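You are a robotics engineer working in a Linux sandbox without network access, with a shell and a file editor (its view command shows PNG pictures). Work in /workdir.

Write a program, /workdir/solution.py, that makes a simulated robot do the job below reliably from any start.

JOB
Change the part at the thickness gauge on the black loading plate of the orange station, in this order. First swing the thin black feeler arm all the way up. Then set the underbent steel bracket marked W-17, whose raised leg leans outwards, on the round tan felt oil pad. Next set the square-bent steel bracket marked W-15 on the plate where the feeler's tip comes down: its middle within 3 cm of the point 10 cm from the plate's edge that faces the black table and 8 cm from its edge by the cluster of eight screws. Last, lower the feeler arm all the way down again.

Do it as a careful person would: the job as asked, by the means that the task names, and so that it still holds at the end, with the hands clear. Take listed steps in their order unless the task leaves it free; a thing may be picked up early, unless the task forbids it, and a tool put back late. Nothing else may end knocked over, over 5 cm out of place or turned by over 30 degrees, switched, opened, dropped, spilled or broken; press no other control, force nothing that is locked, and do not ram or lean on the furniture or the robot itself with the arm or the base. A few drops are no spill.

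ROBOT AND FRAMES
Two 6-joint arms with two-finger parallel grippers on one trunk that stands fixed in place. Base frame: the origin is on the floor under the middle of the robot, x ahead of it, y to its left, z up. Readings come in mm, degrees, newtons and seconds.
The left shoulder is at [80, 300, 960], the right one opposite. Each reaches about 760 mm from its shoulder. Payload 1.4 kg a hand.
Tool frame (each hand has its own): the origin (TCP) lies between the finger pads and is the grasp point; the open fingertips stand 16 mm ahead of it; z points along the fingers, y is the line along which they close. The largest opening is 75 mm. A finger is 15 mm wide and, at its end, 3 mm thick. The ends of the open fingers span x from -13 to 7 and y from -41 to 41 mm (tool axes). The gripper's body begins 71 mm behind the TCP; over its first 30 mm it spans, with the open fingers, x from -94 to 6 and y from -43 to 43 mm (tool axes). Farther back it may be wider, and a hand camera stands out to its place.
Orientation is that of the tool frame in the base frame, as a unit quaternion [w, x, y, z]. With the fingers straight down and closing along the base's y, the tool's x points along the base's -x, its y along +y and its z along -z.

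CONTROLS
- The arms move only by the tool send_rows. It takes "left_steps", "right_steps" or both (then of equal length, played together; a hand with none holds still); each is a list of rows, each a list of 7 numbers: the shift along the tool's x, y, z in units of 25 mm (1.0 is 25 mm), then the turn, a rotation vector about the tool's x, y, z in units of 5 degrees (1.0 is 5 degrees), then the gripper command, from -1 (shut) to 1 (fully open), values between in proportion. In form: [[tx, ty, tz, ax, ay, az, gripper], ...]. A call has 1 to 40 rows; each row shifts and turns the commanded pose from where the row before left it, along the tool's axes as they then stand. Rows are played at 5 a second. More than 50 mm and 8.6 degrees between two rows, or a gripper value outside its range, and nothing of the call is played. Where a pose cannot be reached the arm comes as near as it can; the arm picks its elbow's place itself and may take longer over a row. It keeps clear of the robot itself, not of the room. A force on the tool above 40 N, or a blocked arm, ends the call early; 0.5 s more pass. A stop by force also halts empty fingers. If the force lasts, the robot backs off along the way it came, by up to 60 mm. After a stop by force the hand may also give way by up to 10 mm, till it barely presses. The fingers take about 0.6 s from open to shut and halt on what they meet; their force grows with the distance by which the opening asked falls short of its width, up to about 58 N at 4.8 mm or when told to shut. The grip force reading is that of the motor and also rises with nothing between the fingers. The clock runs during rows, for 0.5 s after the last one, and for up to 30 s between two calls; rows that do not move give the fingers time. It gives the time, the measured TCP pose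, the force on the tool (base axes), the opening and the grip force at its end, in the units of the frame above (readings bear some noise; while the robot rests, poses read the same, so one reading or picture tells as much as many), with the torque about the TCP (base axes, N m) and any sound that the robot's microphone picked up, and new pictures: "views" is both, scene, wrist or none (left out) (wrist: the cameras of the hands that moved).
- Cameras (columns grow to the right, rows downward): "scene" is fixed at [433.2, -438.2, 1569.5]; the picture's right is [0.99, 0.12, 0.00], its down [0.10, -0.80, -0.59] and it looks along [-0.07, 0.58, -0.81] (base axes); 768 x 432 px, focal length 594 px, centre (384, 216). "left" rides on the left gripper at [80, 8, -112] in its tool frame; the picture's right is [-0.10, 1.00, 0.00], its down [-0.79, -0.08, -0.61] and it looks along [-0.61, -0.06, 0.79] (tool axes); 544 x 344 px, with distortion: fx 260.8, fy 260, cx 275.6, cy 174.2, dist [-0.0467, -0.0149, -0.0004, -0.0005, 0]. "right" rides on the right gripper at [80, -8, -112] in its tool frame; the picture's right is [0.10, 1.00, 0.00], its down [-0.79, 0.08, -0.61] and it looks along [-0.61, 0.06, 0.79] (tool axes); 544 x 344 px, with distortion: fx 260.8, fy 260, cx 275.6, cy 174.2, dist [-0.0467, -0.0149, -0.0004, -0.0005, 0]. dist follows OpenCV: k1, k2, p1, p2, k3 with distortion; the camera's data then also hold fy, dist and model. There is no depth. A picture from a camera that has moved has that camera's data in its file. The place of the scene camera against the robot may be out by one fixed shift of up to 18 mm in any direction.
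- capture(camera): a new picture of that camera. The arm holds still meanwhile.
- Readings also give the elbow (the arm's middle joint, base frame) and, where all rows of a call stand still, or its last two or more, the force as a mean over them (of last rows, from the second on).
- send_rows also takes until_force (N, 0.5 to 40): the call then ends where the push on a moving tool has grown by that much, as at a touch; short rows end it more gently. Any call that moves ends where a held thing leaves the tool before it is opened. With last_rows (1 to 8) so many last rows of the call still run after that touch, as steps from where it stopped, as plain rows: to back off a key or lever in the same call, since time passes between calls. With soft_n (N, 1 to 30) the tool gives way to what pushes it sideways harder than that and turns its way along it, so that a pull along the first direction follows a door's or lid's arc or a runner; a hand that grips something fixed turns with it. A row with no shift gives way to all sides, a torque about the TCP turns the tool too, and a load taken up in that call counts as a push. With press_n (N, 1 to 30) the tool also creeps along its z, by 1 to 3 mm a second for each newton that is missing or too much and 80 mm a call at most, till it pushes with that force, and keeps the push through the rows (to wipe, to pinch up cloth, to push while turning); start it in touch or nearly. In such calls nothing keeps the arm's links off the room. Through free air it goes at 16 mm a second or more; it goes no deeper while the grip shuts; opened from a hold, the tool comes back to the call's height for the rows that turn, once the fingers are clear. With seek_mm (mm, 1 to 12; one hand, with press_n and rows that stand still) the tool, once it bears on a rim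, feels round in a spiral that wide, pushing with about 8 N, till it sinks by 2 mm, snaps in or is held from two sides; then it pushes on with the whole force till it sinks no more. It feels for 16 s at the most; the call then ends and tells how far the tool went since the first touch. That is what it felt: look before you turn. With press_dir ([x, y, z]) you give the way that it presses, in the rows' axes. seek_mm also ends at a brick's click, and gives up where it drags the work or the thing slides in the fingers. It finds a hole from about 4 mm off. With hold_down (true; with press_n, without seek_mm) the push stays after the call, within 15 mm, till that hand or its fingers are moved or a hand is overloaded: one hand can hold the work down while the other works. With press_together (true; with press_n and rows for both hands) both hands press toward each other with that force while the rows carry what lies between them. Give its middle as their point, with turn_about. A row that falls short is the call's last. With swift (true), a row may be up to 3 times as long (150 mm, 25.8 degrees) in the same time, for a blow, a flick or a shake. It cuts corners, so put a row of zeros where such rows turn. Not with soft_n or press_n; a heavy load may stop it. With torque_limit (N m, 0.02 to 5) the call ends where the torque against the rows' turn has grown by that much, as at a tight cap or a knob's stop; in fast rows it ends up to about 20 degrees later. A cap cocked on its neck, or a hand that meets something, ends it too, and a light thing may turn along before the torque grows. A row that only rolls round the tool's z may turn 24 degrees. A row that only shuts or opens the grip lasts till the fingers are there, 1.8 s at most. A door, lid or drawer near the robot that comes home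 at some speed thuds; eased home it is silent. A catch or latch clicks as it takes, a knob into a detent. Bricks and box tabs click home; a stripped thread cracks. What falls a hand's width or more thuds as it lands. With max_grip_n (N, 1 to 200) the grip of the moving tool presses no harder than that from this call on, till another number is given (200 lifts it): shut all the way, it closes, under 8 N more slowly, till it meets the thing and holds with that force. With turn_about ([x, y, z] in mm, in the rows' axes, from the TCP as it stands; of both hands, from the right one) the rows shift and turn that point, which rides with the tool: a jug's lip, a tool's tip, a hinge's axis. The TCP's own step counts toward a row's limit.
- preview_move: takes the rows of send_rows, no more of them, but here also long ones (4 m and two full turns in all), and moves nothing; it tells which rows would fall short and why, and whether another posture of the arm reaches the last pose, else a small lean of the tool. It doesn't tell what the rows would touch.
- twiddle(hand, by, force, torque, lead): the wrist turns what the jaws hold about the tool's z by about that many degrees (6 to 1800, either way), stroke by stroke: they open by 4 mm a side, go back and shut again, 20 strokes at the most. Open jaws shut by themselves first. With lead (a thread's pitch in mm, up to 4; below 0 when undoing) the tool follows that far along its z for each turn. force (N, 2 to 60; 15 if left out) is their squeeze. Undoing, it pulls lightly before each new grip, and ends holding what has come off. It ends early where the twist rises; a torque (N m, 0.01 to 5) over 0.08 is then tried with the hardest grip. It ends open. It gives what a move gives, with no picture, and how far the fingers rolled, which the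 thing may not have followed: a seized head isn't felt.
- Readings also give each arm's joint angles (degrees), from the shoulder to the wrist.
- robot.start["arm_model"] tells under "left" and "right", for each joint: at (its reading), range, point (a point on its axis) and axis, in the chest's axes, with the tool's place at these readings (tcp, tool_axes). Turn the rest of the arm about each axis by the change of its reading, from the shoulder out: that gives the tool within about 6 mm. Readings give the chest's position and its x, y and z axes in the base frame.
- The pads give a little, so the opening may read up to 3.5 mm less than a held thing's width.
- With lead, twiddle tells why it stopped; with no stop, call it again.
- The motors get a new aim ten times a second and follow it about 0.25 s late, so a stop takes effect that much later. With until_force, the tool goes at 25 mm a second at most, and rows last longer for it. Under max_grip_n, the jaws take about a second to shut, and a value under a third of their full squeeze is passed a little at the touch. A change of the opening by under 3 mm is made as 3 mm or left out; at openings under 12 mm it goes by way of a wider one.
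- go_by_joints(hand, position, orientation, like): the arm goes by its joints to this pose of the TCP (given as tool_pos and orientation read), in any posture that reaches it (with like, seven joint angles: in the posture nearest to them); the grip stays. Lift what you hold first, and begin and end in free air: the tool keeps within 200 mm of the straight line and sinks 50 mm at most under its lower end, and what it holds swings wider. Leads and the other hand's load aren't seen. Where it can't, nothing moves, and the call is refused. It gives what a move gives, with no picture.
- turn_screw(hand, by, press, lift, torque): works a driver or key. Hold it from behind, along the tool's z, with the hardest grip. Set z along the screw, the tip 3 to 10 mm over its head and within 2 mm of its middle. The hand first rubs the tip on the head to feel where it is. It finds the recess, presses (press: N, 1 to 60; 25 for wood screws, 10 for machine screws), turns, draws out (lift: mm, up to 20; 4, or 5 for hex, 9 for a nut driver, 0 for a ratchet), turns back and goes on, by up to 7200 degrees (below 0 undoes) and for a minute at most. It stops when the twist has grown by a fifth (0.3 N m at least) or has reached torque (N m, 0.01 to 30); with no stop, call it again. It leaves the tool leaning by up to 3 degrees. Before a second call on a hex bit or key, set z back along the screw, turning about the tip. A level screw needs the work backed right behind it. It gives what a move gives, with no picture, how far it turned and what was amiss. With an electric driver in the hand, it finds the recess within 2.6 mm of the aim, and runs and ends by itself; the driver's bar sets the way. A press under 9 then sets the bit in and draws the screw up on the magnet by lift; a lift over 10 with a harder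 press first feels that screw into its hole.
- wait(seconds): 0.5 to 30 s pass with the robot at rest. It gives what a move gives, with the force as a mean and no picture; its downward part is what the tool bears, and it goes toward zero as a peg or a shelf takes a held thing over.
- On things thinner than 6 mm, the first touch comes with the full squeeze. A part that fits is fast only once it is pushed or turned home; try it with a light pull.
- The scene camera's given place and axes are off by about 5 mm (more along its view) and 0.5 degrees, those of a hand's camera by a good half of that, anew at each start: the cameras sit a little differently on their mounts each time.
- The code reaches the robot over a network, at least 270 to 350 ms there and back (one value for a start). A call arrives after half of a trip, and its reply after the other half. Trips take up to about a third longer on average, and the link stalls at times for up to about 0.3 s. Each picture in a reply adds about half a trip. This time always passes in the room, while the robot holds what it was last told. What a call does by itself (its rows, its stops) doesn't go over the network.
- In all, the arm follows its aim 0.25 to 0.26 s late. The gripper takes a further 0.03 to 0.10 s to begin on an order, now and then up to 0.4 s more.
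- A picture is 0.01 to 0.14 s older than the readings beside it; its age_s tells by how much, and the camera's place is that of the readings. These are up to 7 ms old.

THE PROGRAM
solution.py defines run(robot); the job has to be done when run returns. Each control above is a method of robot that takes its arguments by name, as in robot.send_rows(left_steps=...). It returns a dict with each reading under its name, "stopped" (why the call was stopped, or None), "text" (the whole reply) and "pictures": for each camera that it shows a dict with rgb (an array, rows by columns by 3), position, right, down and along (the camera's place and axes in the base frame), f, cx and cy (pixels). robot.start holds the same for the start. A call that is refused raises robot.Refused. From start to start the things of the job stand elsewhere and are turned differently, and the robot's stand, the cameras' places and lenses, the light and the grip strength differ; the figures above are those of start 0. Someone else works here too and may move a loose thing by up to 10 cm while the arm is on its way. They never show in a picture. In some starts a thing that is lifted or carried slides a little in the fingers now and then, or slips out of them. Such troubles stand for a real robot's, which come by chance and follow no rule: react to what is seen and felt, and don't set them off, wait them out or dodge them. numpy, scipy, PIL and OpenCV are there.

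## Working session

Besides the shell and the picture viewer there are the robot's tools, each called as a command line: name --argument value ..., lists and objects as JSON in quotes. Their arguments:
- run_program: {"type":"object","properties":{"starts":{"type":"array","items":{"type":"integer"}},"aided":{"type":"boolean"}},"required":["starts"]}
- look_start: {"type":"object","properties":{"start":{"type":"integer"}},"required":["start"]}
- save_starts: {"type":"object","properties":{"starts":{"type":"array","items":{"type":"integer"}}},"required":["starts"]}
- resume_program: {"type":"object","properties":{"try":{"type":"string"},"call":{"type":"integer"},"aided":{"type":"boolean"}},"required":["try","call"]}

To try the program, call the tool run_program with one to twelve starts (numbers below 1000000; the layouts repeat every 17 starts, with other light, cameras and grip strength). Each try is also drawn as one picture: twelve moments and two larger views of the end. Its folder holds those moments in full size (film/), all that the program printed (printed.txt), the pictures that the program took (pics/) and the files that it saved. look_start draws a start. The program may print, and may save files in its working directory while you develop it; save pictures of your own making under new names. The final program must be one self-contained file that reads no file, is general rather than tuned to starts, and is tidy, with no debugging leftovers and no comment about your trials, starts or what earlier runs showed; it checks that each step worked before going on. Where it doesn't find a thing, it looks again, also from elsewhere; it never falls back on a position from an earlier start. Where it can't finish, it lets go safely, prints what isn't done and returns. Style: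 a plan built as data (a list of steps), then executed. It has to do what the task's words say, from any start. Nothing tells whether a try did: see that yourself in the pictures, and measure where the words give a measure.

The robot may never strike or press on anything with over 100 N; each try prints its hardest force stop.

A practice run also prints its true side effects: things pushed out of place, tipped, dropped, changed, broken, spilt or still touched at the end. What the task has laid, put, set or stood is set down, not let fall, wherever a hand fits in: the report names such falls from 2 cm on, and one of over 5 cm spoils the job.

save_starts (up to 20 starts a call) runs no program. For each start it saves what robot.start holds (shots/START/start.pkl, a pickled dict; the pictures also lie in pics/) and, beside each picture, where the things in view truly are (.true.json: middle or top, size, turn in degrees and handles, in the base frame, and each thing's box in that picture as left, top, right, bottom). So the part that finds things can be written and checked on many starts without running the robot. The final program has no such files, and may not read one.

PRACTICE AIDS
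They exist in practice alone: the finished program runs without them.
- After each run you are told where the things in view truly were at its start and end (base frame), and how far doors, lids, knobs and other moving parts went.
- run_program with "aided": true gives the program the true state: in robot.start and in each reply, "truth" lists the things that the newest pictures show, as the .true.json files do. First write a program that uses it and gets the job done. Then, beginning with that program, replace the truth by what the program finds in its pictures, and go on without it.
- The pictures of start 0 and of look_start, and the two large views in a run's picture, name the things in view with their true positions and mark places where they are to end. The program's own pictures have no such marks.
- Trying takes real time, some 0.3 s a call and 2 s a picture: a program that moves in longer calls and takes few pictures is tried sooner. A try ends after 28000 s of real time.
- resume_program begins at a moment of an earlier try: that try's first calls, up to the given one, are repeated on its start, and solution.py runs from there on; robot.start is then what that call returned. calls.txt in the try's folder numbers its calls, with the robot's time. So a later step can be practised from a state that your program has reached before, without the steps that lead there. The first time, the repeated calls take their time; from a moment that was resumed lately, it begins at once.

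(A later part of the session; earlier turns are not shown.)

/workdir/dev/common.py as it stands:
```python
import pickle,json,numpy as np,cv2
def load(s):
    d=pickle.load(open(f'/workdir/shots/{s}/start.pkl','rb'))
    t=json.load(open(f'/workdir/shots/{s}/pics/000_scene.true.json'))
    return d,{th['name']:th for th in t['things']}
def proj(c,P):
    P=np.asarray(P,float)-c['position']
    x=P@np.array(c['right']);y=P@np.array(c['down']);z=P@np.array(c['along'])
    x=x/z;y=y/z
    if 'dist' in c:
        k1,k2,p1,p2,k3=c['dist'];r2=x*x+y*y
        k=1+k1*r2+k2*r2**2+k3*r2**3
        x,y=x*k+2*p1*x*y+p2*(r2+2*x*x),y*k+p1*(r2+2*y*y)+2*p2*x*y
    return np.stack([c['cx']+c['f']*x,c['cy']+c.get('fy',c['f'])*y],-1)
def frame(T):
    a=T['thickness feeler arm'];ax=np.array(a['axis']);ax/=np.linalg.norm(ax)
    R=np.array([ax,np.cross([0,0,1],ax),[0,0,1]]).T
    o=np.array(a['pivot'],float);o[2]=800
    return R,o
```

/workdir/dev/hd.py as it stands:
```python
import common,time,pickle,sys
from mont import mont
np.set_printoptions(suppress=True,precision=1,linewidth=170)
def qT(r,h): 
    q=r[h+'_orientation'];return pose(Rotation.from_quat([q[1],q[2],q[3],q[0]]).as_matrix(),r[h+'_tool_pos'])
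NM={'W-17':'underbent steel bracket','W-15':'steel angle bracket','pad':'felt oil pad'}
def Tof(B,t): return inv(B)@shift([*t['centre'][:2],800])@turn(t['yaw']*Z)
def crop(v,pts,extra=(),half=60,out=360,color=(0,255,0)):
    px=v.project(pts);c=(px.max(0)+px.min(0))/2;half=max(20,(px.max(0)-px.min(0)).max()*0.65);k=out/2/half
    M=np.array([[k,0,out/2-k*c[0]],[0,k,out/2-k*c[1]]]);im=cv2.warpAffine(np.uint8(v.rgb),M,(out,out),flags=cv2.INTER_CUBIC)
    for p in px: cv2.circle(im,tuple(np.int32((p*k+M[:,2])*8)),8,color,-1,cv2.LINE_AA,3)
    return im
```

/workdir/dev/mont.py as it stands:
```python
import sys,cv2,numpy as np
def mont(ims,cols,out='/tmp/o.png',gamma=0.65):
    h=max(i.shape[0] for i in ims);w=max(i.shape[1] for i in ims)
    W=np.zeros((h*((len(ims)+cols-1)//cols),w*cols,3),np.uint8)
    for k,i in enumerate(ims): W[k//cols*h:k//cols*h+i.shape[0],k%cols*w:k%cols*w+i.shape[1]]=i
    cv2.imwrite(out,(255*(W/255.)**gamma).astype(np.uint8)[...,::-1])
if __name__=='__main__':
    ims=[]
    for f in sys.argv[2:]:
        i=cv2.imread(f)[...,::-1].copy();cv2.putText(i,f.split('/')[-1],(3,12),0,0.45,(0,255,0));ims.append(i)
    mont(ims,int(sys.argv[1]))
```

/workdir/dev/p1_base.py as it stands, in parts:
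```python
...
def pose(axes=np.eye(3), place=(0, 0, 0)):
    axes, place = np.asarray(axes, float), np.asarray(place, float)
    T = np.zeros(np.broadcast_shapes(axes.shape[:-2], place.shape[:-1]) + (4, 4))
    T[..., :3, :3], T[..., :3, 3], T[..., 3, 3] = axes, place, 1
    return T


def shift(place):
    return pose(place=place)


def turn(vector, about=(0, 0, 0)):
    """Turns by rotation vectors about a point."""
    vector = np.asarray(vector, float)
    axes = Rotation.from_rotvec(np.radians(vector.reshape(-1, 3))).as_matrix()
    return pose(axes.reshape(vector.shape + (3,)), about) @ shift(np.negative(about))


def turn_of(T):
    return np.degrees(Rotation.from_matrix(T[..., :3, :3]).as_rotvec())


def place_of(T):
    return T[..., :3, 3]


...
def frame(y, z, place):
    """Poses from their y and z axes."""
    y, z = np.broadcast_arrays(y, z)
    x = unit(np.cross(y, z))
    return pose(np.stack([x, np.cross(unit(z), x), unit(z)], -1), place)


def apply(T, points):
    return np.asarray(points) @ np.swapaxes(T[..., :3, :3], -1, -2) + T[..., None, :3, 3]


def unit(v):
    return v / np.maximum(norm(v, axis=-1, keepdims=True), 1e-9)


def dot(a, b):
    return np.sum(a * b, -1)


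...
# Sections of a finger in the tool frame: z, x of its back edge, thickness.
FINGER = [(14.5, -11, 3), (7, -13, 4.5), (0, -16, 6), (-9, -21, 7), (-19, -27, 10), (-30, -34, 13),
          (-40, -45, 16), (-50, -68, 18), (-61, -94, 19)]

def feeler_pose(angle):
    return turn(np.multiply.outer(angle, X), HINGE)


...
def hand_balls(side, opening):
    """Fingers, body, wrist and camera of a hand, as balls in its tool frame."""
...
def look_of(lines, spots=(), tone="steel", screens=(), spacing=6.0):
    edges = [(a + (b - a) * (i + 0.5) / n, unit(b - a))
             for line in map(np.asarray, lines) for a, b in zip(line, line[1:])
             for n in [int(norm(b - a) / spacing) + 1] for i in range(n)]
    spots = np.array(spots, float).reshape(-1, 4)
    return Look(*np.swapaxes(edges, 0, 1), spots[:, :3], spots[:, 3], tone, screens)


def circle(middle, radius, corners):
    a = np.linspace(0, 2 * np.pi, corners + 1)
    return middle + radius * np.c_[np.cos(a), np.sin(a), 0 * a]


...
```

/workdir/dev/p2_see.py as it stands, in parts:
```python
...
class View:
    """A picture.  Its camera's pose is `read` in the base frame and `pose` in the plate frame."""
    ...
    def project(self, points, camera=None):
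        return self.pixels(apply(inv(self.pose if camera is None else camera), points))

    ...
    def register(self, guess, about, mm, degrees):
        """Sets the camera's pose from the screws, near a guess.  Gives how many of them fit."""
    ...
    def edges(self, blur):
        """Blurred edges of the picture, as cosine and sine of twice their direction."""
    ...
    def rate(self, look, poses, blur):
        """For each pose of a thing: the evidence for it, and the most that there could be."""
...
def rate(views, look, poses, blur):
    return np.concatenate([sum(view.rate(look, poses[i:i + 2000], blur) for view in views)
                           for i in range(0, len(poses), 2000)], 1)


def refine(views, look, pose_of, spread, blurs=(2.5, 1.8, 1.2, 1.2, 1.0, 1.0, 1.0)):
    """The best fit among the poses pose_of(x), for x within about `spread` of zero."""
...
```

```bash
cd /workdir/dev; cat > p3_kin.py <<'E'

# ---------------------------------------------------------------- the arms

class Linkage:
    """Kinematics of one arm in the base frame: swing, three pitches, wrist yaw and roll."""

    def __init__(self, model, chest):
        moving = [0, 1, 3, 4, 5, 6]
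        at, limits, points, axes = [np.array(model[key], float)[moving]
                                    for key in ("at", "range", "point", "axis")]
        tool = frame(*model["tool_axes"][1:], model["tcp"])
        wrist = points[4] + axes[4] * dot(points[5] - points[4], axes[4])
        self.root = np.array([*points[0, :2], points[1, 2]]) + chest
        self.offset = norm((points[1] - points[0])[:2])
        self.lengths = norm(np.diff([*points[1:4], wrist], axis=0), axis=1)
        self.wrist = apply(inv(tool), [wrist])[0]
        now = self.joints(shift(chest) @ tool)
        nudged = [self.joints(shift(chest) @ turn(axis, point) @ tool) for axis, point in zip(axes, points)]
        sense = np.sign(np.diag(nudged - now))
        self.limits = np.sort(now[:, None] + sense[:, None] * (limits - at[:, None]))
        self.limits[2, 0] = max(self.limits[2, 0], 12)

    def joints(self, tool):
        x, y, z = np.moveaxis(tool[..., :3, :3], -1, 0)
        wrist = place_of(tool @ shift(self.wrist)) - self.root
        out = unit(wrist * (1, 1, 0))
        side = np.cross(Z, out)
        pitch = np.arctan2(dot(z, out), z[..., 2]) % (2 * np.pi)
        a, b, c = self.lengths
        far, high = dot(wrist, out) - self.offset - c * np.sin(pitch), wrist[..., 2] - c * np.cos(pitch)
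        elbow = np.arccos(np.clip((far ** 2 + high ** 2 - a * a - b * b) / (2 * a * b), -1, 1))
        shoulder = np.arctan2(far, high) - np.arctan2(b * np.sin(elbow), a + b * np.cos(elbow))
        hinge = np.cross(side, z)
        return np.degrees(np.stack(
            [np.arctan2(out[..., 1], out[..., 0]), shoulder, elbow, pitch - shoulder - elbow,
             np.arcsin(np.clip(dot(z, side), -1, 1)), np.arctan2(-dot(y, hinge), dot(x, hinge))], -1))

    def links(self, joints):
        """Frames at the elbow, at the wrist's pitch joint, at its yaw joint, and the tool."""
        swing, shoulder, elbow, pitch, yaw, roll = np.moveaxis(joints, -1, 0)[..., None]
        a, b, c = self.lengths
        upper = shift(self.root) @ turn(swing * Z) @ shift(self.offset * X) @ turn(shoulder * Y)
        fore = upper @ shift(a * Z) @ turn(elbow * Y)
        hand = fore @ shift(b * Z) @ turn(pitch * Y)
        return fore, hand, hand @ shift(c * Z) @ turn(-yaw * X) @ turn(roll * Z) @ shift(-self.wrist)

    def tool(self, joints):
        return self.links(joints)[-1]

    def margin(self, joints):
        """Degrees left to the nearest end of a joint's range."""
        return np.minimum(joints - self.limits[:, 0], self.limits[:, 1] - joints).min(-1)
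E
cat > t7.py <<'E'
exec(open('p1_base.py').read()+open('p2_see.py').read()+open('p3_kin.py').read()+open('hd.py').read())
log=pickle.load(open('../runs/002_start3/log.pkl','rb'))
d,T=common.load(3);R,o=common.frame(T);B=pose(R,o)
K={h:Linkage(d['arm_model'][h],np.array(d['chest position'])) for h in('left','right')}
for h,k in K.items(): print(k.limits.T,k.lengths,k.wrist,k.joints(qT(d,h)),abs(k.tool(k.joints(qT(d,h)))-qT(d,h)).max())
np.set_printoptions(precision=2)
D=[]
for i,r in enumerate(log):
    h=r['hand'];k=K[h]
    if h in r['pictures']:
        v=View(r['pictures'][h]);rd=qT(r,h);n=v.register(inv(B)@v.read,place_of(inv(B)@rd),15,4)
        tr=B@v.pose@inv(v.read)@rd
        print(i,h[0],n,k.joints(rd).round(),'dq',k.joints(tr)-k.joints(rd),'dp',(place_of(tr)-place_of(rd)).round(1),turn_of(tr@inv(rd)).round(1))
E
python3 t7.py
```

```text
[[-173.   -88.    12.   -74.3  -88.  -118. ]
 [ 148.   118.   161.2  101.7   88.   118. ]] [264.  252.2  74. ] [ -44.     0.  -166.3] [-0.3 26.8 79.4 73.9  0.2  0.3] 1.1368683772161603e-13
[[-148.   -88.    12.   -74.2  -88.  -118. ]
 [ 173.   118.   161.3  101.8   88.   118. ]] [264.  252.3  74. ] [ -44.    -0.  -166.3] [ 0.1 26.7 79.6 73.3 -0.3 -0.2] 1.1368683772161603e-13
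0 r 15 [ 0. 25. 68. 88. -0. -0.] dq [ 0.11  0.69 -2.25  2.66 -1.64  1.13] dp [-1.4 -3.3  6.5] [-1.7  1.1 -1. ]
2 r 16 [36. 41. 40. 88.  0.  1.] dq [-0.02  2.15 -4.53  4.41 -2.35  0.98] dp [ 1.1 -6.9  3.9] [-2.9  0.4 -1.4]
3 r 19 [36. 41. 40. 88.  0.  1.] dq [ 0.04  2.18 -4.57  4.42 -2.44  1.  ] dp [ 1.  -6.7  3.8] [-3.   0.3 -1.4]
4 r 18 [36. 41. 40. 88.  0.  1.] dq [ 0.09  2.08 -4.35  4.29 -2.5   1.08] dp [ 0.7 -6.5  3.6] [-3.   0.3 -1.4]
13 r 17 [36. 42. 41. 88.  0.  1.] dq [ 0.34  2.26 -4.52  4.44 -2.49  1.08] dp [-0.3 -4.9  3.1] [-3.1  0.4 -1.1]
14 r 8 [36. 43. 43. 69. -0.  0.] dq [ 0.33  1.27 -2.67  3.45 -2.45  0.78] dp [-1.8 -5.7  0.1] [-2.7  0.5 -1.4]
15 r 16 [31. 37. 57. 61.  2. 66.] dq [ 0.47  0.59 -1.34  2.82 -2.32  0.81] dp [-3.1 -4.5 -2.5] [-2.6  0.9 -1.2]
16 r 11 [ 41.  38.  56.  62.  -2. -65.] dq [ 0.13  1.51 -2.7   3.23 -2.48  0.76] dp [ 1.  -6.6 -0.1] [-2.8  0.2 -1.5]
17 r 15 [34. 42. 52. 65.  0. -2.] dq [ 0.26  1.22 -2.76  3.65 -2.47  0.79] dp [-1.2 -6.   1.6] [-2.9  0.6 -1.3]
18 r 7 [32. 46. 44. 55.  1. -2.] dq [ 0.3   0.58 -1.31  2.54 -2.31  0.6 ] dp [-2.7 -5.6 -1.8] [-2.3  0.7 -1.5]
19 r 12 [25. 37. 70. 29.  8. 82.] dq [ 0.42 -0.19  0.37  1.5  -1.78  0.35] dp [-4.3 -2.8 -6. ] [-1.7  1.1 -1. ]
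21 r 12 [ 35.  36.  73.  28.  -0. -90.] dq [ 0.06  0.81 -1.75  2.95 -2.    0.44] dp [ 0.4 -6.1 -3. ] [-2.1  1.  -1.6]
22 r 17 [36. 42. 40. 88. -0.  0.] dq [ 0.33  2.12 -4.39  4.35 -2.51  1.  ] dp [-0.4 -5.2  3.5] [-3.1  0.3 -1.1]
24 l 13 [-0. 25. 68. 88.  0.  0.] dq [ 1.51 -2.34  2.56 -1.34 -2.41 -0.55] dp [-5.2  1.3  2.6] [-2.4 -1.1  2.1]
26 l 19 [-36.  41.  41.  88.   0.  -1.] dq [ 0.54 -3.35  5.32 -2.74 -1.76 -1.59] dp [-7.5  2.6  1.2] [-2.1  0.6  1.8]
27 l 17 [-36.  41.  41.  88.   0.  -1.] dq [ 0.57 -3.41  5.48 -2.86 -1.72 -1.57] dp [-7.3  2.9  1. ] [-2.1  0.5  1.8]
28 l 15 [-36.  41.  41.  88.   0.  -1.] dq [ 0.57 -3.43  5.5  -2.87 -1.72 -1.57] dp [-7.3  2.9  1.1] [-2.1  0.5  1.8]
37 l 15 [-36.  42.  39.  88.  -0.  -1.] dq [ 0.51 -3.5   5.68 -2.99 -1.73 -1.63] dp [-7.5  2.5  1. ] [-2.1  0.5  1.8]
38 l 14 [-36.  43.  43.  68.   0.  -1.] dq [ 0.35 -2.72  4.6  -2.35 -1.77 -1.27] dp [-7.5  1.6  0.6] [-2.   0.9  0.7]
39 l 12 [-41.  38.  56.  62.   2.  64.] dq [ 0.97 -1.98  3.21 -1.75 -1.74 -0.97] dp [-2.8  6.7 -0.6] [-1.9  0.9  1.1]
40 l 14 [-31.  38.  57.  61.  -2. -66.] dq [ 0.09 -2.33  3.55 -2.02 -1.85 -1.56] dp [-7.3 -1.4  4.1] [-2.4  0.6  0.7]
41 l 14 [-33.  42.  52.  65.  -1.   1.] dq [ 0.73 -2.64  4.48 -2.44 -1.78 -1.33] dp [-6.3  4.   0.6] [-2.1  0.7  1.3]
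42 l 8 [-32.  46.  43.  56.  -2.   3.] dq [ 0.59 -2.76  5.   -2.71 -2.06 -0.96] dp [-6.8  3.   0.1] [-2.1  0.8  0.2]
43 l 8 [-36.  36.  72.  28.   1.  89.] dq [ 0.66 -2.02  3.39 -2.3  -1.24 -0.75] dp [-4.   6.5  1.3] [-1.7  0.   0.3]
45 l 8 [-25.  38.  69.  30.  -7. -82.] dq [ 0.32 -2.08  3.13 -1.84 -2.08 -1.21] dp [-7.8  0.7  5.9] [-2.4  0.4 -0.3]
46 l 19 [-35.  41.  40.  88.  -0.  -1.] dq [ 0.56 -3.37  5.42 -2.84 -1.78 -1.58] dp [-7.2  2.6  1.1] [-2.1  0.6  1.8]
```

```bash
cd /workdir/dev; cat > t8.py <<'E'
exec(open('p1_base.py').read()+open('p2_see.py').read()+open('p3_kin.py').read()+open('hd.py').read())
def finger_look(w):
    F=np.array(FINGER[:7]);z,back,th=F.T;L=[]
    for s in(-1,1):
        L+=[np.c_[back,s*w/2+0*z,z],np.c_[5+0*z,s*(w/2+th),z],np.c_[5+0*z,s*w/2+0*z,z]]
    return look_of(L,spacing=3)
ims=[]
for s in (0,1,2,4,6,8):
    d,T=common.load(s)
    for h in('left','right'):
        v=View(d['pictures'][h]);v.pose=inv(qT(d,h))@v.read
        ims.append(crop(v,finger_look(75).edges,out=520)[110:410])
mont(ims,3,gamma=0.55)
E
python3 t8.py
```

```text
(no output)
```

View /tmp/o.png

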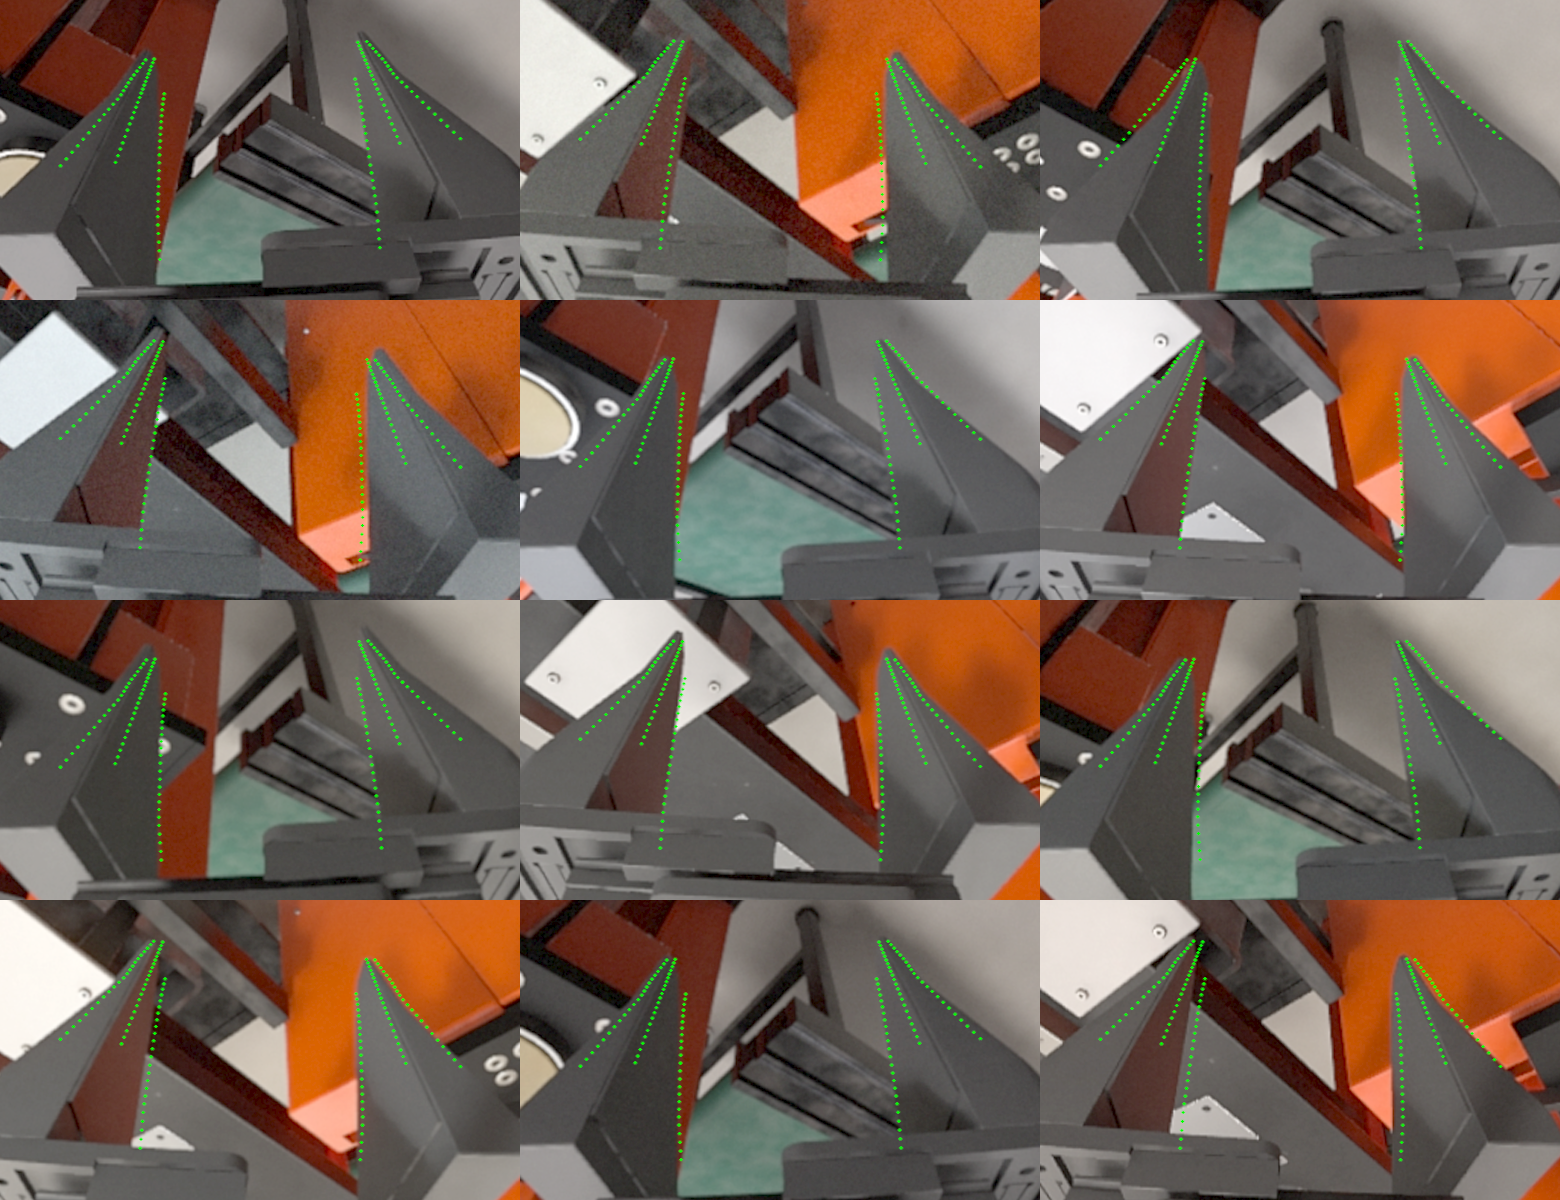

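```bash
cd /workdir/dev; cat > t8.py <<'E'
exec(open('p1_base.py').read()+open('p2_see.py').read()+open('p3_kin.py').read()+open('hd.py').read())
zs=np.array([16,7,0,-9,-19,-30,-40,-50.])
back=np.array([-7,-13,-16,-21,-27,-34,-45,-68.]);th=np.array([2.5,4.5,6,7,10,13,16,18.])
def finger_look(w,back,th):
    L=[]
    for s in(-1,1):
        a=np.c_[back,s*w/2+0*zs,zs][:6];b=np.c_[5+0*zs,s*(w/2+th),zs]
        L+=[np.r_[a[::-1],[(5,s*w/2,16)],b]]
    return look_of(L,spacing=2)
V=[]
for s in range(17):
    d,T=common.load(s)
    for h in('left','right'):
        v=View(d['pictures'][h]);v.pose=inv(qT(d,h))@v.read;V.append(v)
for it in range(4):
    L=finger_look(75,back,th)
    S=[refine([v],L,shift,(2.5,2.5,2.5),(2,1.5,1,.7,.5,.5,.5)) for v in V]
    P=np.array([place_of(x.pose) for x in S]);print(P[::2].mean(0),P[1::2].mean(0),P.std(0),np.mean([x.quality for x in S]))
    def tot(back,th):
        L=finger_look(75,back,th);r=sum(v.rate(L,shift(p-P.mean(0)*(it<3))[None],0.6) for v,p in zip(V,P));return (r[0]/r[1])[0]
    for rep in range(2):
      for arr,st in((th,.4),(back,1.5),(zs,.5)):
        for i in range(8 if arr is th else 6 if arr is back else 1):
            c=[]
            for dlt in(-2*st,-st,0,st,2*st):
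                arr[i]+=dlt;c.append((tot(back,th),dlt));arr[i]-=dlt
            arr[i]+=max(c)[1]
    print(back,th,zs,tot(back,th))
print(np.c_[P,norm(P,axis=1),[x.quality*10 for x in S]])
mont([crop(v,apply(x.pose,L.edges[::2]),out=520)[110:410] for v,x in zip(V[:12],S)],3,gamma=0.55)
E
time python3 t8.py
```

```text
[0.4 0.1 2.4] [ 0.9 -0.1  2.7] [2.5 1.7 2.4] 0.4368398731669614
[ -2.5 -11.5 -17.5 -22.5 -28.5 -35.5 -45.  -68. ] [ 3.7  5.3  6.8  8.2 11.6 14.6 17.6 19.6] [ 17.   7.   0.  -9. -19. -30. -40. -50.] 0.33489472466694925
[-0.5  0.1  0.6] [ 0.2 -0.   0.4] [2.6 1.7 2.8] 0.48975953270421657
[ -2.5 -11.5 -17.5 -22.5 -30.  -35.5 -45.  -68. ] [ 3.7  5.3  6.4  8.2 12.  16.2 19.2 20.4] [ 17.   7.   0.  -9. -19. -30. -40. -50.] 0.4426628876186249
[-0.3  0.1  0.1] [ 0.4 -0.1 -0.1] [2.6 1.6 2.9] 0.5613015690149935
[ -2.5 -11.5 -17.5 -22.5 -30.  -35.5 -45.  -68. ] [ 3.7  5.3  6.4  8.2 11.6 16.6 20.4 22. ] [ 17.   7.   0.  -9. -19. -30. -40. -50.] 0.4996891752814395
[-0.2  0.  -0.3] [ 0.4 -0.  -0.1] [2.6 1.6 2.9] 0.6029669236856349
[ -2.5 -11.5 -17.5 -24.  -30.  -35.5 -45.  -68. ] [ 3.3  5.3  6.4  8.2 11.6 16.6 20.8 23.6] [ 17.   7.   0.  -9. -19. -30. -40. -50.] 0.537859243994637
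[[ 2.5 -0.7 -0.4  2.7  6. ]
 [ 1.3  2.3  1.2  2.9  5.7]
 [-3.6  1.1  1.   3.9  5.9]
 [ 5.2  1.  -3.8  6.5  6.5]
 [ 0.3 -1.5 -2.9  3.3  4.1]
 [ 0.6  0.6 -2.3  2.5  6.6]
 [-3.9 -0.9  0.5  4.1  4.8]
 [-0.1  2.4  3.5  4.2  7.3]
 [ 4.2 -0.2  0.   4.2  3.5]
 [ 1.1 -0.5  1.5  1.9  7.7]
 [-2.8  1.2  3.8  4.9  5.5]
 [ 2.9 -0.7  0.   3.   7.3]
 [ 1.1 -2.5 -4.7  5.4  5.6]
 [ 0.3 -1.7 -4.7  5.   7.2]
 [-0.6 -0.9  2.   2.3  4.7]
 [-0.4  0.4  1.2  1.3  7. ]
 [ 1.1 -0.8 -1.9  2.3  5.4]
 [ 0.4 -3.4 -1.8  3.9  7.6]
 [-4.2  1.3  3.5  5.6  5.9]
 [-2.7 -0.6 -2.   3.4  6.1]
 [-5.2 -0.7  1.3  5.4  6.8]
 [-5.1  0.   5.8  7.8  5.7]
 [ 1.2  0.8 -4.3  4.6  6. ]
 [ 3.1  2.3 -5.7  6.9  6.7]
 [ 0.5  0.7 -0.6  1.1  5.3]
 [-1.3 -1.5  2.6  3.2  7.3]
 [-0.7 -0.3  1.9  2.   5.6]
 [ 0.1  0.6 -0.2  0.7  7.6]
 [ 2.1 -1.4 -0.1  2.5  5.4]
 [ 0.6 -4.  -1.5  4.3  6.9]
 [ 4.7  1.9 -0.7  5.1  5.2]
 [ 2.9  0.4 -0.7  3.   5.5]
 [-0.1  3.5 -3.3  4.9  4.7]
 [-2.2  2.   6.   6.7  6.1]]
real	0m10.460s
user	0m10.058s
sys	0m0.803s
```

View /tmp/o.png

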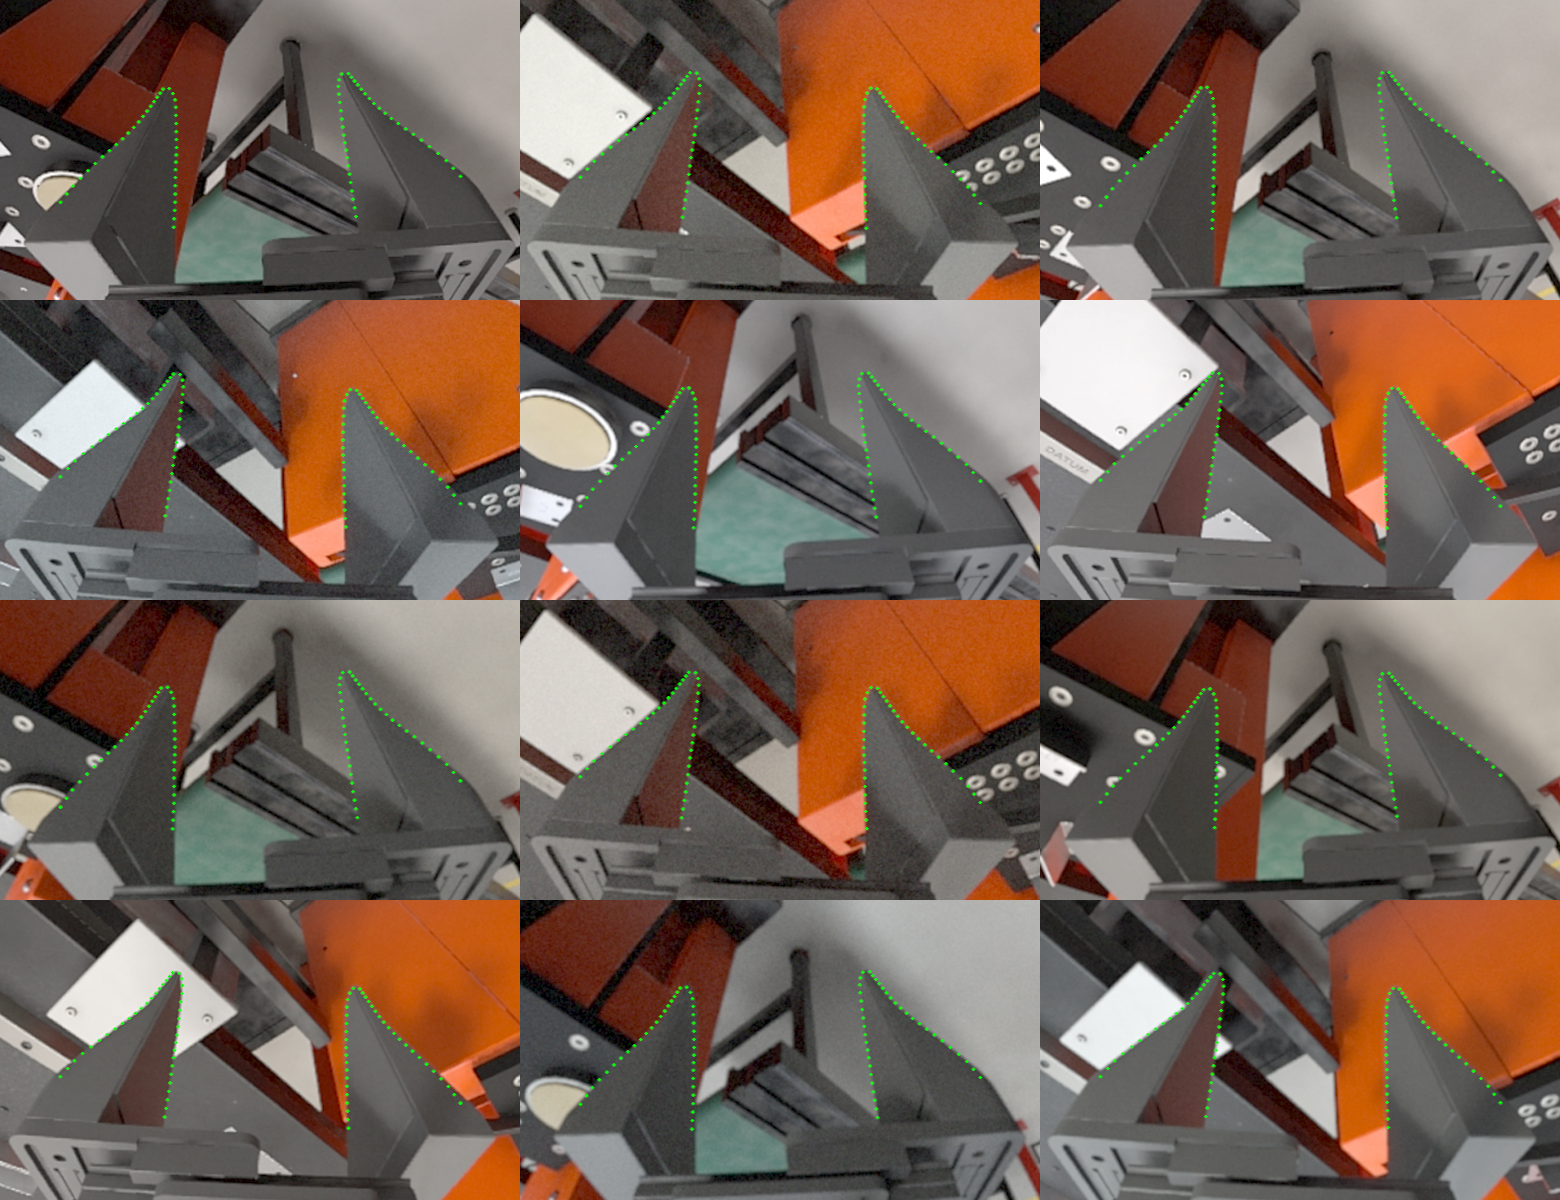

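```bash
cd /workdir/dev; python3 - <<'E'
s=open('p1_base.py').read()
a=s.index('FINGER = [');b=s.index('def feeler_pose')
s=s[:a]+'''FINGER = np.array([(17, -2.5, 3.3), (7, -11.5, 5.3), (0, -17.5, 6.4), (-9, -24, 8.2), (-19, -30, 11.6),
                   (-30, -35.5, 16.6), (-40, -45, 20.8), (-50, -68, 23.6), (-61, -94, 22)])


'''+s[b:]
open('p1_base.py','w').write(s)
E
cat > t9.py <<'E'
exec(open('p1_base.py').read()+open('p2_see.py').read()+open('p3_kin.py').read()+open('hd.py').read())
log=pickle.load(open('../runs/002_start3/log.pkl','rb'))
d,T=common.load(3);R,o=common.frame(T);B=pose(R,o)
K={h:Linkage(d['arm_model'][h],np.array(d['chest position'])) for h in('left','right')}
FORE=np.array([(-60+60*z/252*1.0*0-0,0,z,36) for z in (60,100,140,180)]+[(0,0,252,36),(0,0,0,45)],float)
FORE=np.array([(x,0,z,34) for x,z in np.linspace((-45,70),(0,252),6)]+[(0,0,0,45),(-30,0,35,45)],float)
HAND=np.array([(0,0,35,34),(-40,0,74,34),(-70,0,74,34),(-50,0,30,30)],float)
ims=[]
for i,r in enumerate(log):
    h=r['hand'];k=K[h]
    if 'scene' in r['pictures']:
        v=View(r['pictures'][h]);rd=qT(r,h);n=v.register(inv(B)@v.read,place_of(inv(B)@rd),15,4)
        tr=B@v.pose@inv(v.read)@rd
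        sv=View(r['pictures']['scene']);g=inv(B)@sv.read;sv.register(g,place_of(g),15,1)
        L=k.links(k.joints(tr));im=cv2.resize(np.uint8(sv.rgb),None,fx=2,fy=2,interpolation=cv2.INTER_CUBIC);m=np.zeros(im.shape[:2],np.uint8)
        for Tl,b in zip(L,(FORE,HAND,hand_balls(h,round(r[h+'_width'])))):
            P=apply(inv(B)@Tl,b[:,:3]);px=sv.project(P)*2+.5;dd=apply(inv(sv.pose),P)[:,2]
            for p,z,rr in zip(px,dd,b[:,3]): cv2.circle(m,tuple(np.int32(p)),int(rr*2*sv.focal[0]/z+.5),1,-1)
        cv2.drawContours(im,cv2.findContours(m,cv2.RETR_LIST,cv2.CHAIN_APPROX_NONE)[0],-1,(0,255,0),1)
        c=np.int32(sv.project(apply(inv(B)@tr,[(-30,0,-130)]))[0]*2);x=np.clip(c[0]-240,0,1536-480);y=np.clip(c[1]-260,0,864-500)
        ims.append(im[y:y+500,x:x+480])
mont(ims,4)
E
python3 t9.py
```

```text
(no output)
```

View /tmp/o.png

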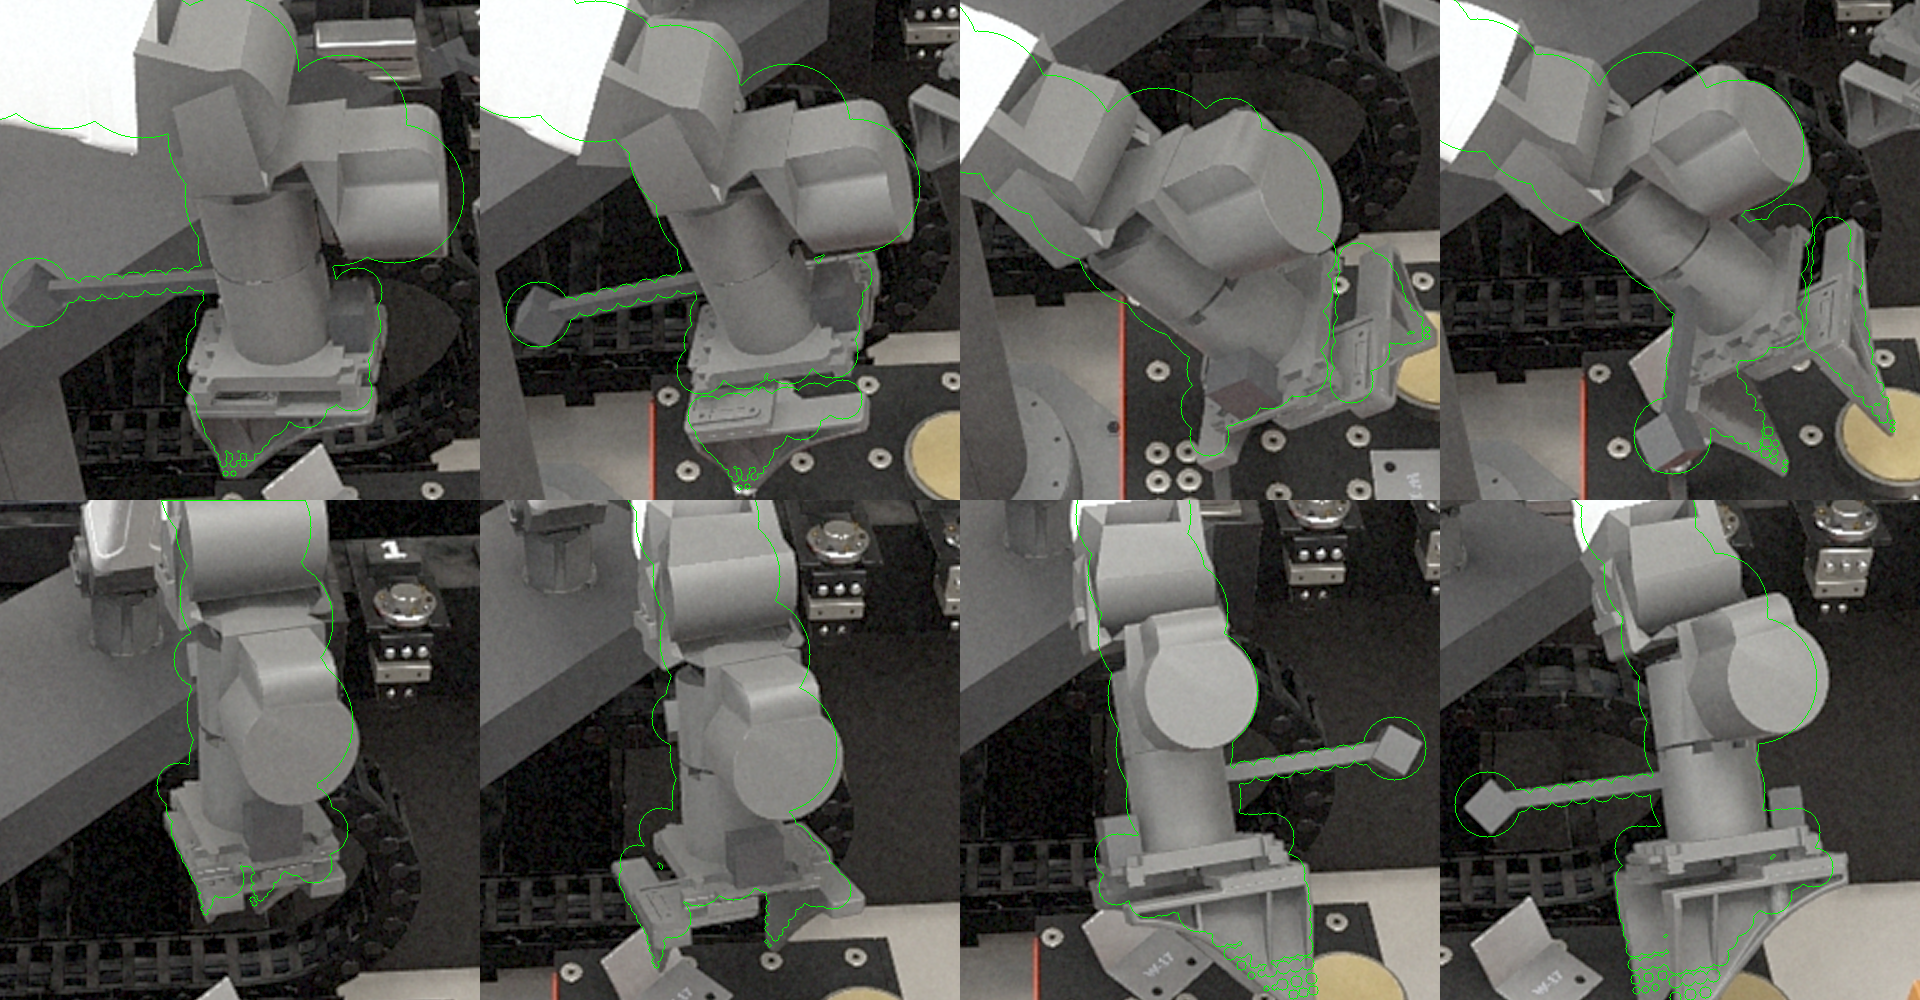

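```bash
cd /workdir/dev; tail -8 ../runs/002_start3/printed.txt | cut -c1-700; cat > t10.py <<'E'
exec(open('p1_base.py').read()+open('p2_see.py').read()+open('p3_kin.py').read()+open('hd.py').read())
log=pickle.load(open('../runs/002_start3/log.pkl','rb'))
d,T=common.load(3)
K={h:Linkage(d['arm_model'][h],np.array(d['chest position'])) for h in('left','right')}
np.set_printoptions(precision=2)
last={h:K[h].joints(qT(d,h)) for h in K}
for i,r in enumerate(log):
    h=r['hand'];k=K[h];c=k.joints(pose(r['cmd'][1],r['cmd'][0]));q=k.joints(qT(r,h))
    print(i,h[0],(q-last[h]).round(1),c-q);last[h]=q
E
python3 t10.py
```

```text
left 111.0 None dp [-1.7  1.3  3.4] dR [ 0.2 -0.1  0.3] F [-3.9, 2.6, -1.6] [31.7, 46.1, 0.0, 57.2, 41.8, 88.4, -2.6] 74.9 0.2
left 115.7 None dp [-0.2  0.8 -7.8] dR [0.7 0.7 0.5] F [4.1, -4.3, 0.1] [35.5, 35.9, 0.0, 86.3, 13.8, 90.8, -89.4] 74.9 0.0
left 120.4 None dp [-0.4 -0.5  4.8] dR [-0.  -0.6 -0.2] F [-5.6, 3.0, -1.3] [30.5, 45.6, 0.0, 55.6, 38.4, 87.3, -3.8] 74.9 0.0
left 124.8 None dp [-1.1 -1.3 -7.9] dR [ 0.7  0.7 -0.7] F [6.1, -2.9, -0.1] [24.8, 37.7, 0.0, 83.1, 15.6, 82.6, 82.1] 74.9 0.1
left 129.6 None dp [0.9 1.4 0.4] dR [-0.5 -0.1  0.3] F [-3.6, 3.8, -2.0] [35.5, 41.4, 0.0, 54.1, 74.2, 89.8, 0.9] 74.9 0.2
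left 133.8 None dp [ 1.1 -2.3 -2.9] dR [ 0.  -0.   0.1] F [4.2, -0.9, 0.8] [0.6, 24.7, 0.0, 80.7, 74.7, 90.2, 0.1] 74.9 0.0
{'stopped': None, 'text': 'right hand would fall short: row 1 (row 1: joint 4 at its end (1 is at the shoulder); short by 171.0 mm and 0.0 degrees; no clear posture reaches the last pose from here)', 'right hand would fall short': 'row 1 (row 1: joint 4 at its end (1 is at the shoulder); short by 171.0 mm and 0.0 degrees; no clear posture reaches the last pose from here)', 'truth': [{'name': 'thickness feeler arm', 'centre': [547.0, -112.0, 808.0], 'handles': [[486.0, -51.0, 832.0]], 'moves': 'turns', 'axis': [0.71, 0.71, 0.0], 'pivot': [628.0, -192.0, 765.0], 'now': -0.0, 'shut_open': [0.0, 40.0]}, {'name': 'underbent steel bracket', 'centre': [430.0, 31.0, 817.0], 'size': [60.0, 73.0, 34.0
dict_keys(['stopped', 'text', 'taken', 'truth', 'pictures']) taken
0 r [  0.   -1.7 -11.9  14.5  -0.    0. ] [-0.03 -0.71 -0.71  0.5   0.   -0.03]
1 r [-0.   0.  -0.1  0.  -0.  -0. ] [-0.03 -0.73 -0.66  0.47  0.   -0.03]
2 r [ 35.6  16.1 -27.6   0.6   0.4   1.4] [ 0.04  0.68 -0.35  0.08 -0.17 -0.39]
3 r [-0.  -0.   0.  -0.   0.1 -0.3] [ 0.08  0.7  -0.36  0.12 -0.31 -0.12]
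4 r [-0.   0.   0.  -0.   0.  -0.1] [ 0.09  0.69 -0.37  0.13 -0.32  0.  ]
5 r [ 0.   0.   0.9 -1.  -0.   0. ] [ 0.08  0.42  0.23 -0.2  -0.32 -0.01]
6 r [ 0.   0.2  1.5 -1.1 -0.   0. ] [ 0.04  0.02  0.22 -0.4  -0.27 -0.04]
7 r [-0.  -0.1 -0.7  0.7  0.1 -0. ] [ 0.07  0.26 -0.5   0.21 -0.35 -0.02]
8 r [ 0.  -0.1 -1.4  1.  -0.   0. ] [ 0.05  0.59 -0.61  0.47 -0.31 -0.04]
9 r [ 0.1  0.6 -1.2  0.5 -0.  -0. ] [ 0.27  0.59 -0.38  0.35 -0.32  0.29]
10 r [ 0.3  0.3 -0.5  0.2 -0.1  0.3] [ 0.3   0.95 -0.99  0.59 -0.33  0.32]
11 r [-0.1 -0.2  0.5 -0.2  0.  -0. ] [ 0.12  0.49 -0.42  0.38 -0.32  0.03]
12 r [-0.1 -0.   0.7 -0.  -0.  -0.1] [-0.06 -0.09 -0.05 -0.02 -0.26 -0.14]
13 r [-0.2  0.1  0.8 -0.3 -0.  -0.2] [-0.2  -0.74  0.12 -0.17 -0.2  -0.2 ]
14 r [ -0.1   0.8   2.5 -19.5  -0.2  -0.3] [-0.05  0.91 -0.32 -0.24 -0.13  0.12]
15 r [-4.9 -5.5 14.3 -7.7  1.8 65.2] [-0.3  -0.61 -0.1  -0.01  0.22  0.26]
16 r [   9.8    0.7   -1.     0.6   -3.8 -130.3] [ 0.21 -1.07  0.54 -0.43 -0.32 -0.1 ]
17 r [-7.   3.9 -3.9  2.9  2.4 62.7] [-0.23  0.65  0.33  0.07  0.3   0.36]
18 r [-1.6  3.6 -8.2 -9.4  1.1 -0.4] [-0.31  1.03 -0.97  0.02  0.53 -0.36]
19 r [ -7.1  -8.2  25.7 -26.1   6.2  84.7] [-0.2  -0.65 -0.17 -0.05 -0.26  0.3 ]
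20 r [  5.3   8.1 -27.8  23.2  -4.1 -85.7] [ 0.26  0.68 -0.33 -0.03 -0.5  -0.11]
21 r [  5.1  -9.9  30.5 -24.4  -3.9 -86.1] [ 0.1  -0.64  0.17 -0.5   0.17 -0.23]
22 r [  0.7   6.  -32.7  60.1   0.2  89.9] [-0.17  0.23 -0.21  0.54  0.07  0.4 ]
23 r [-35.8 -17.   27.6  -0.1  -0.   -0.3] [-0.06 -0.23 -0.46  0.46 -0.11 -0.29]
24 l [ -0.   -1.8 -11.8  14.5   0.1  -0. ] [ 0.04 -0.58 -0.85  0.52 -0.11  0.04]
25 l [ 0.  -0.1  0.1 -0.1  0.   0. ] [ 0.04 -0.49 -0.94  0.63 -0.11  0.04]
26 l [-35.2  15.6 -26.4  -0.8  -0.3  -1.2] [-0.29  1.4  -1.84  1.08  0.14  0.14]
27 l [-0.   0.1 -0.1 -0.   0.   0.1] [-0.27  1.34 -1.7   1.11  0.12  0.02]
28 l [-0.  0. -0.  0.  0. -0.] [-0.26  1.32 -1.67  1.09  0.11  0.03]
29 l [ 0.   0.2 -0.1 -0.2 -0.1  0. ] [-0.27  0.87  0.01  0.01  0.19  0.02]
30 l [-0.  -0.2  2.  -1.5  0.  -0. ] [-0.26  0.91 -0.53  0.26  0.15  0.03]
31 l [-0.   0.3 -1.2  1.  -0.  -0. ] [-0.25  0.83 -0.78  0.49  0.18  0.04]
32 l [-0.   0.4 -1.9  1.4  0.  -0. ] [-0.25  0.66 -0.43  0.41  0.15  0.04]
33 l [ 0.2 -0.3  1.  -0.4 -0.1  0. ] [-0.12  0.36 -0.38  0.43  0.18  0.32]
34 l [ 0.2  0.   0.8  0.  -0.1  0.3] [ 0.03 -0.24 -0.22  0.04  0.2   0.36]
35 l [-0.1 -0.   0.1 -0.1  0.  -0.1] [-0.14  0.37 -1.27  0.48  0.23  0.19]
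36 l [-0.2  0.1 -1.3  0.1  0.1 -0.1] [-0.23  0.88 -1.    0.75  0.16 -0.05]
37 l [-0.2  0.6 -1.1  0.5 -0.1 -0.2] [-0.33  0.88 -0.91  0.7   0.28 -0.14]
38 l [  0.2   1.1   4.1 -20.1   0.2   0.3] [-0.    1.09 -0.85  0.38  0.12  0.16]
39 l [-5.  -4.6 12.7 -6.4  2.2 65. ] [-0.2  -1.09  0.56 -0.52  0.09  0.48]
40 l [   9.9   -0.5    0.7   -0.5   -3.9 -130.1] [ 0.22 -0.82  0.3  -0.21 -0.39 -0.12]
41 l [-2.3  4.6 -4.5  3.4  0.4 67. ] [-0.35  0.44  0.22  0.    0.51  0.34]
42 l [ 1.2  3.9 -9.1 -9.1 -0.5  1.3] [ 0.07  0.62 -0.3  -0.35 -0.37  0.18]
43 l [ -3.8 -10.2  29.  -27.9   2.4  86.9] [ 0.11 -0.94  0.32 -0.36 -0.55  0.28]
44 l [  5.    9.7 -30.5  24.4  -3.6 -85.6] [ 0.13  0.63 -0.26  0.17 -0.18 -0.28]
45 l [  5.8  -7.8  27.3 -22.6  -4.7 -85.8] [ 0.12 -1.03  0.55 -0.53  0.16 -0.6 ]
46 l [-10.7   3.6 -28.9  58.4   7.2  81.2] [-0.36  0.49 -0.75  0.59  0.38 -0.01]
47 l [ 34.9 -16.7  26.8   0.4   0.5   0.6] [ 0.33 -0.28 -0.26  0.53  0.    0.45]
```

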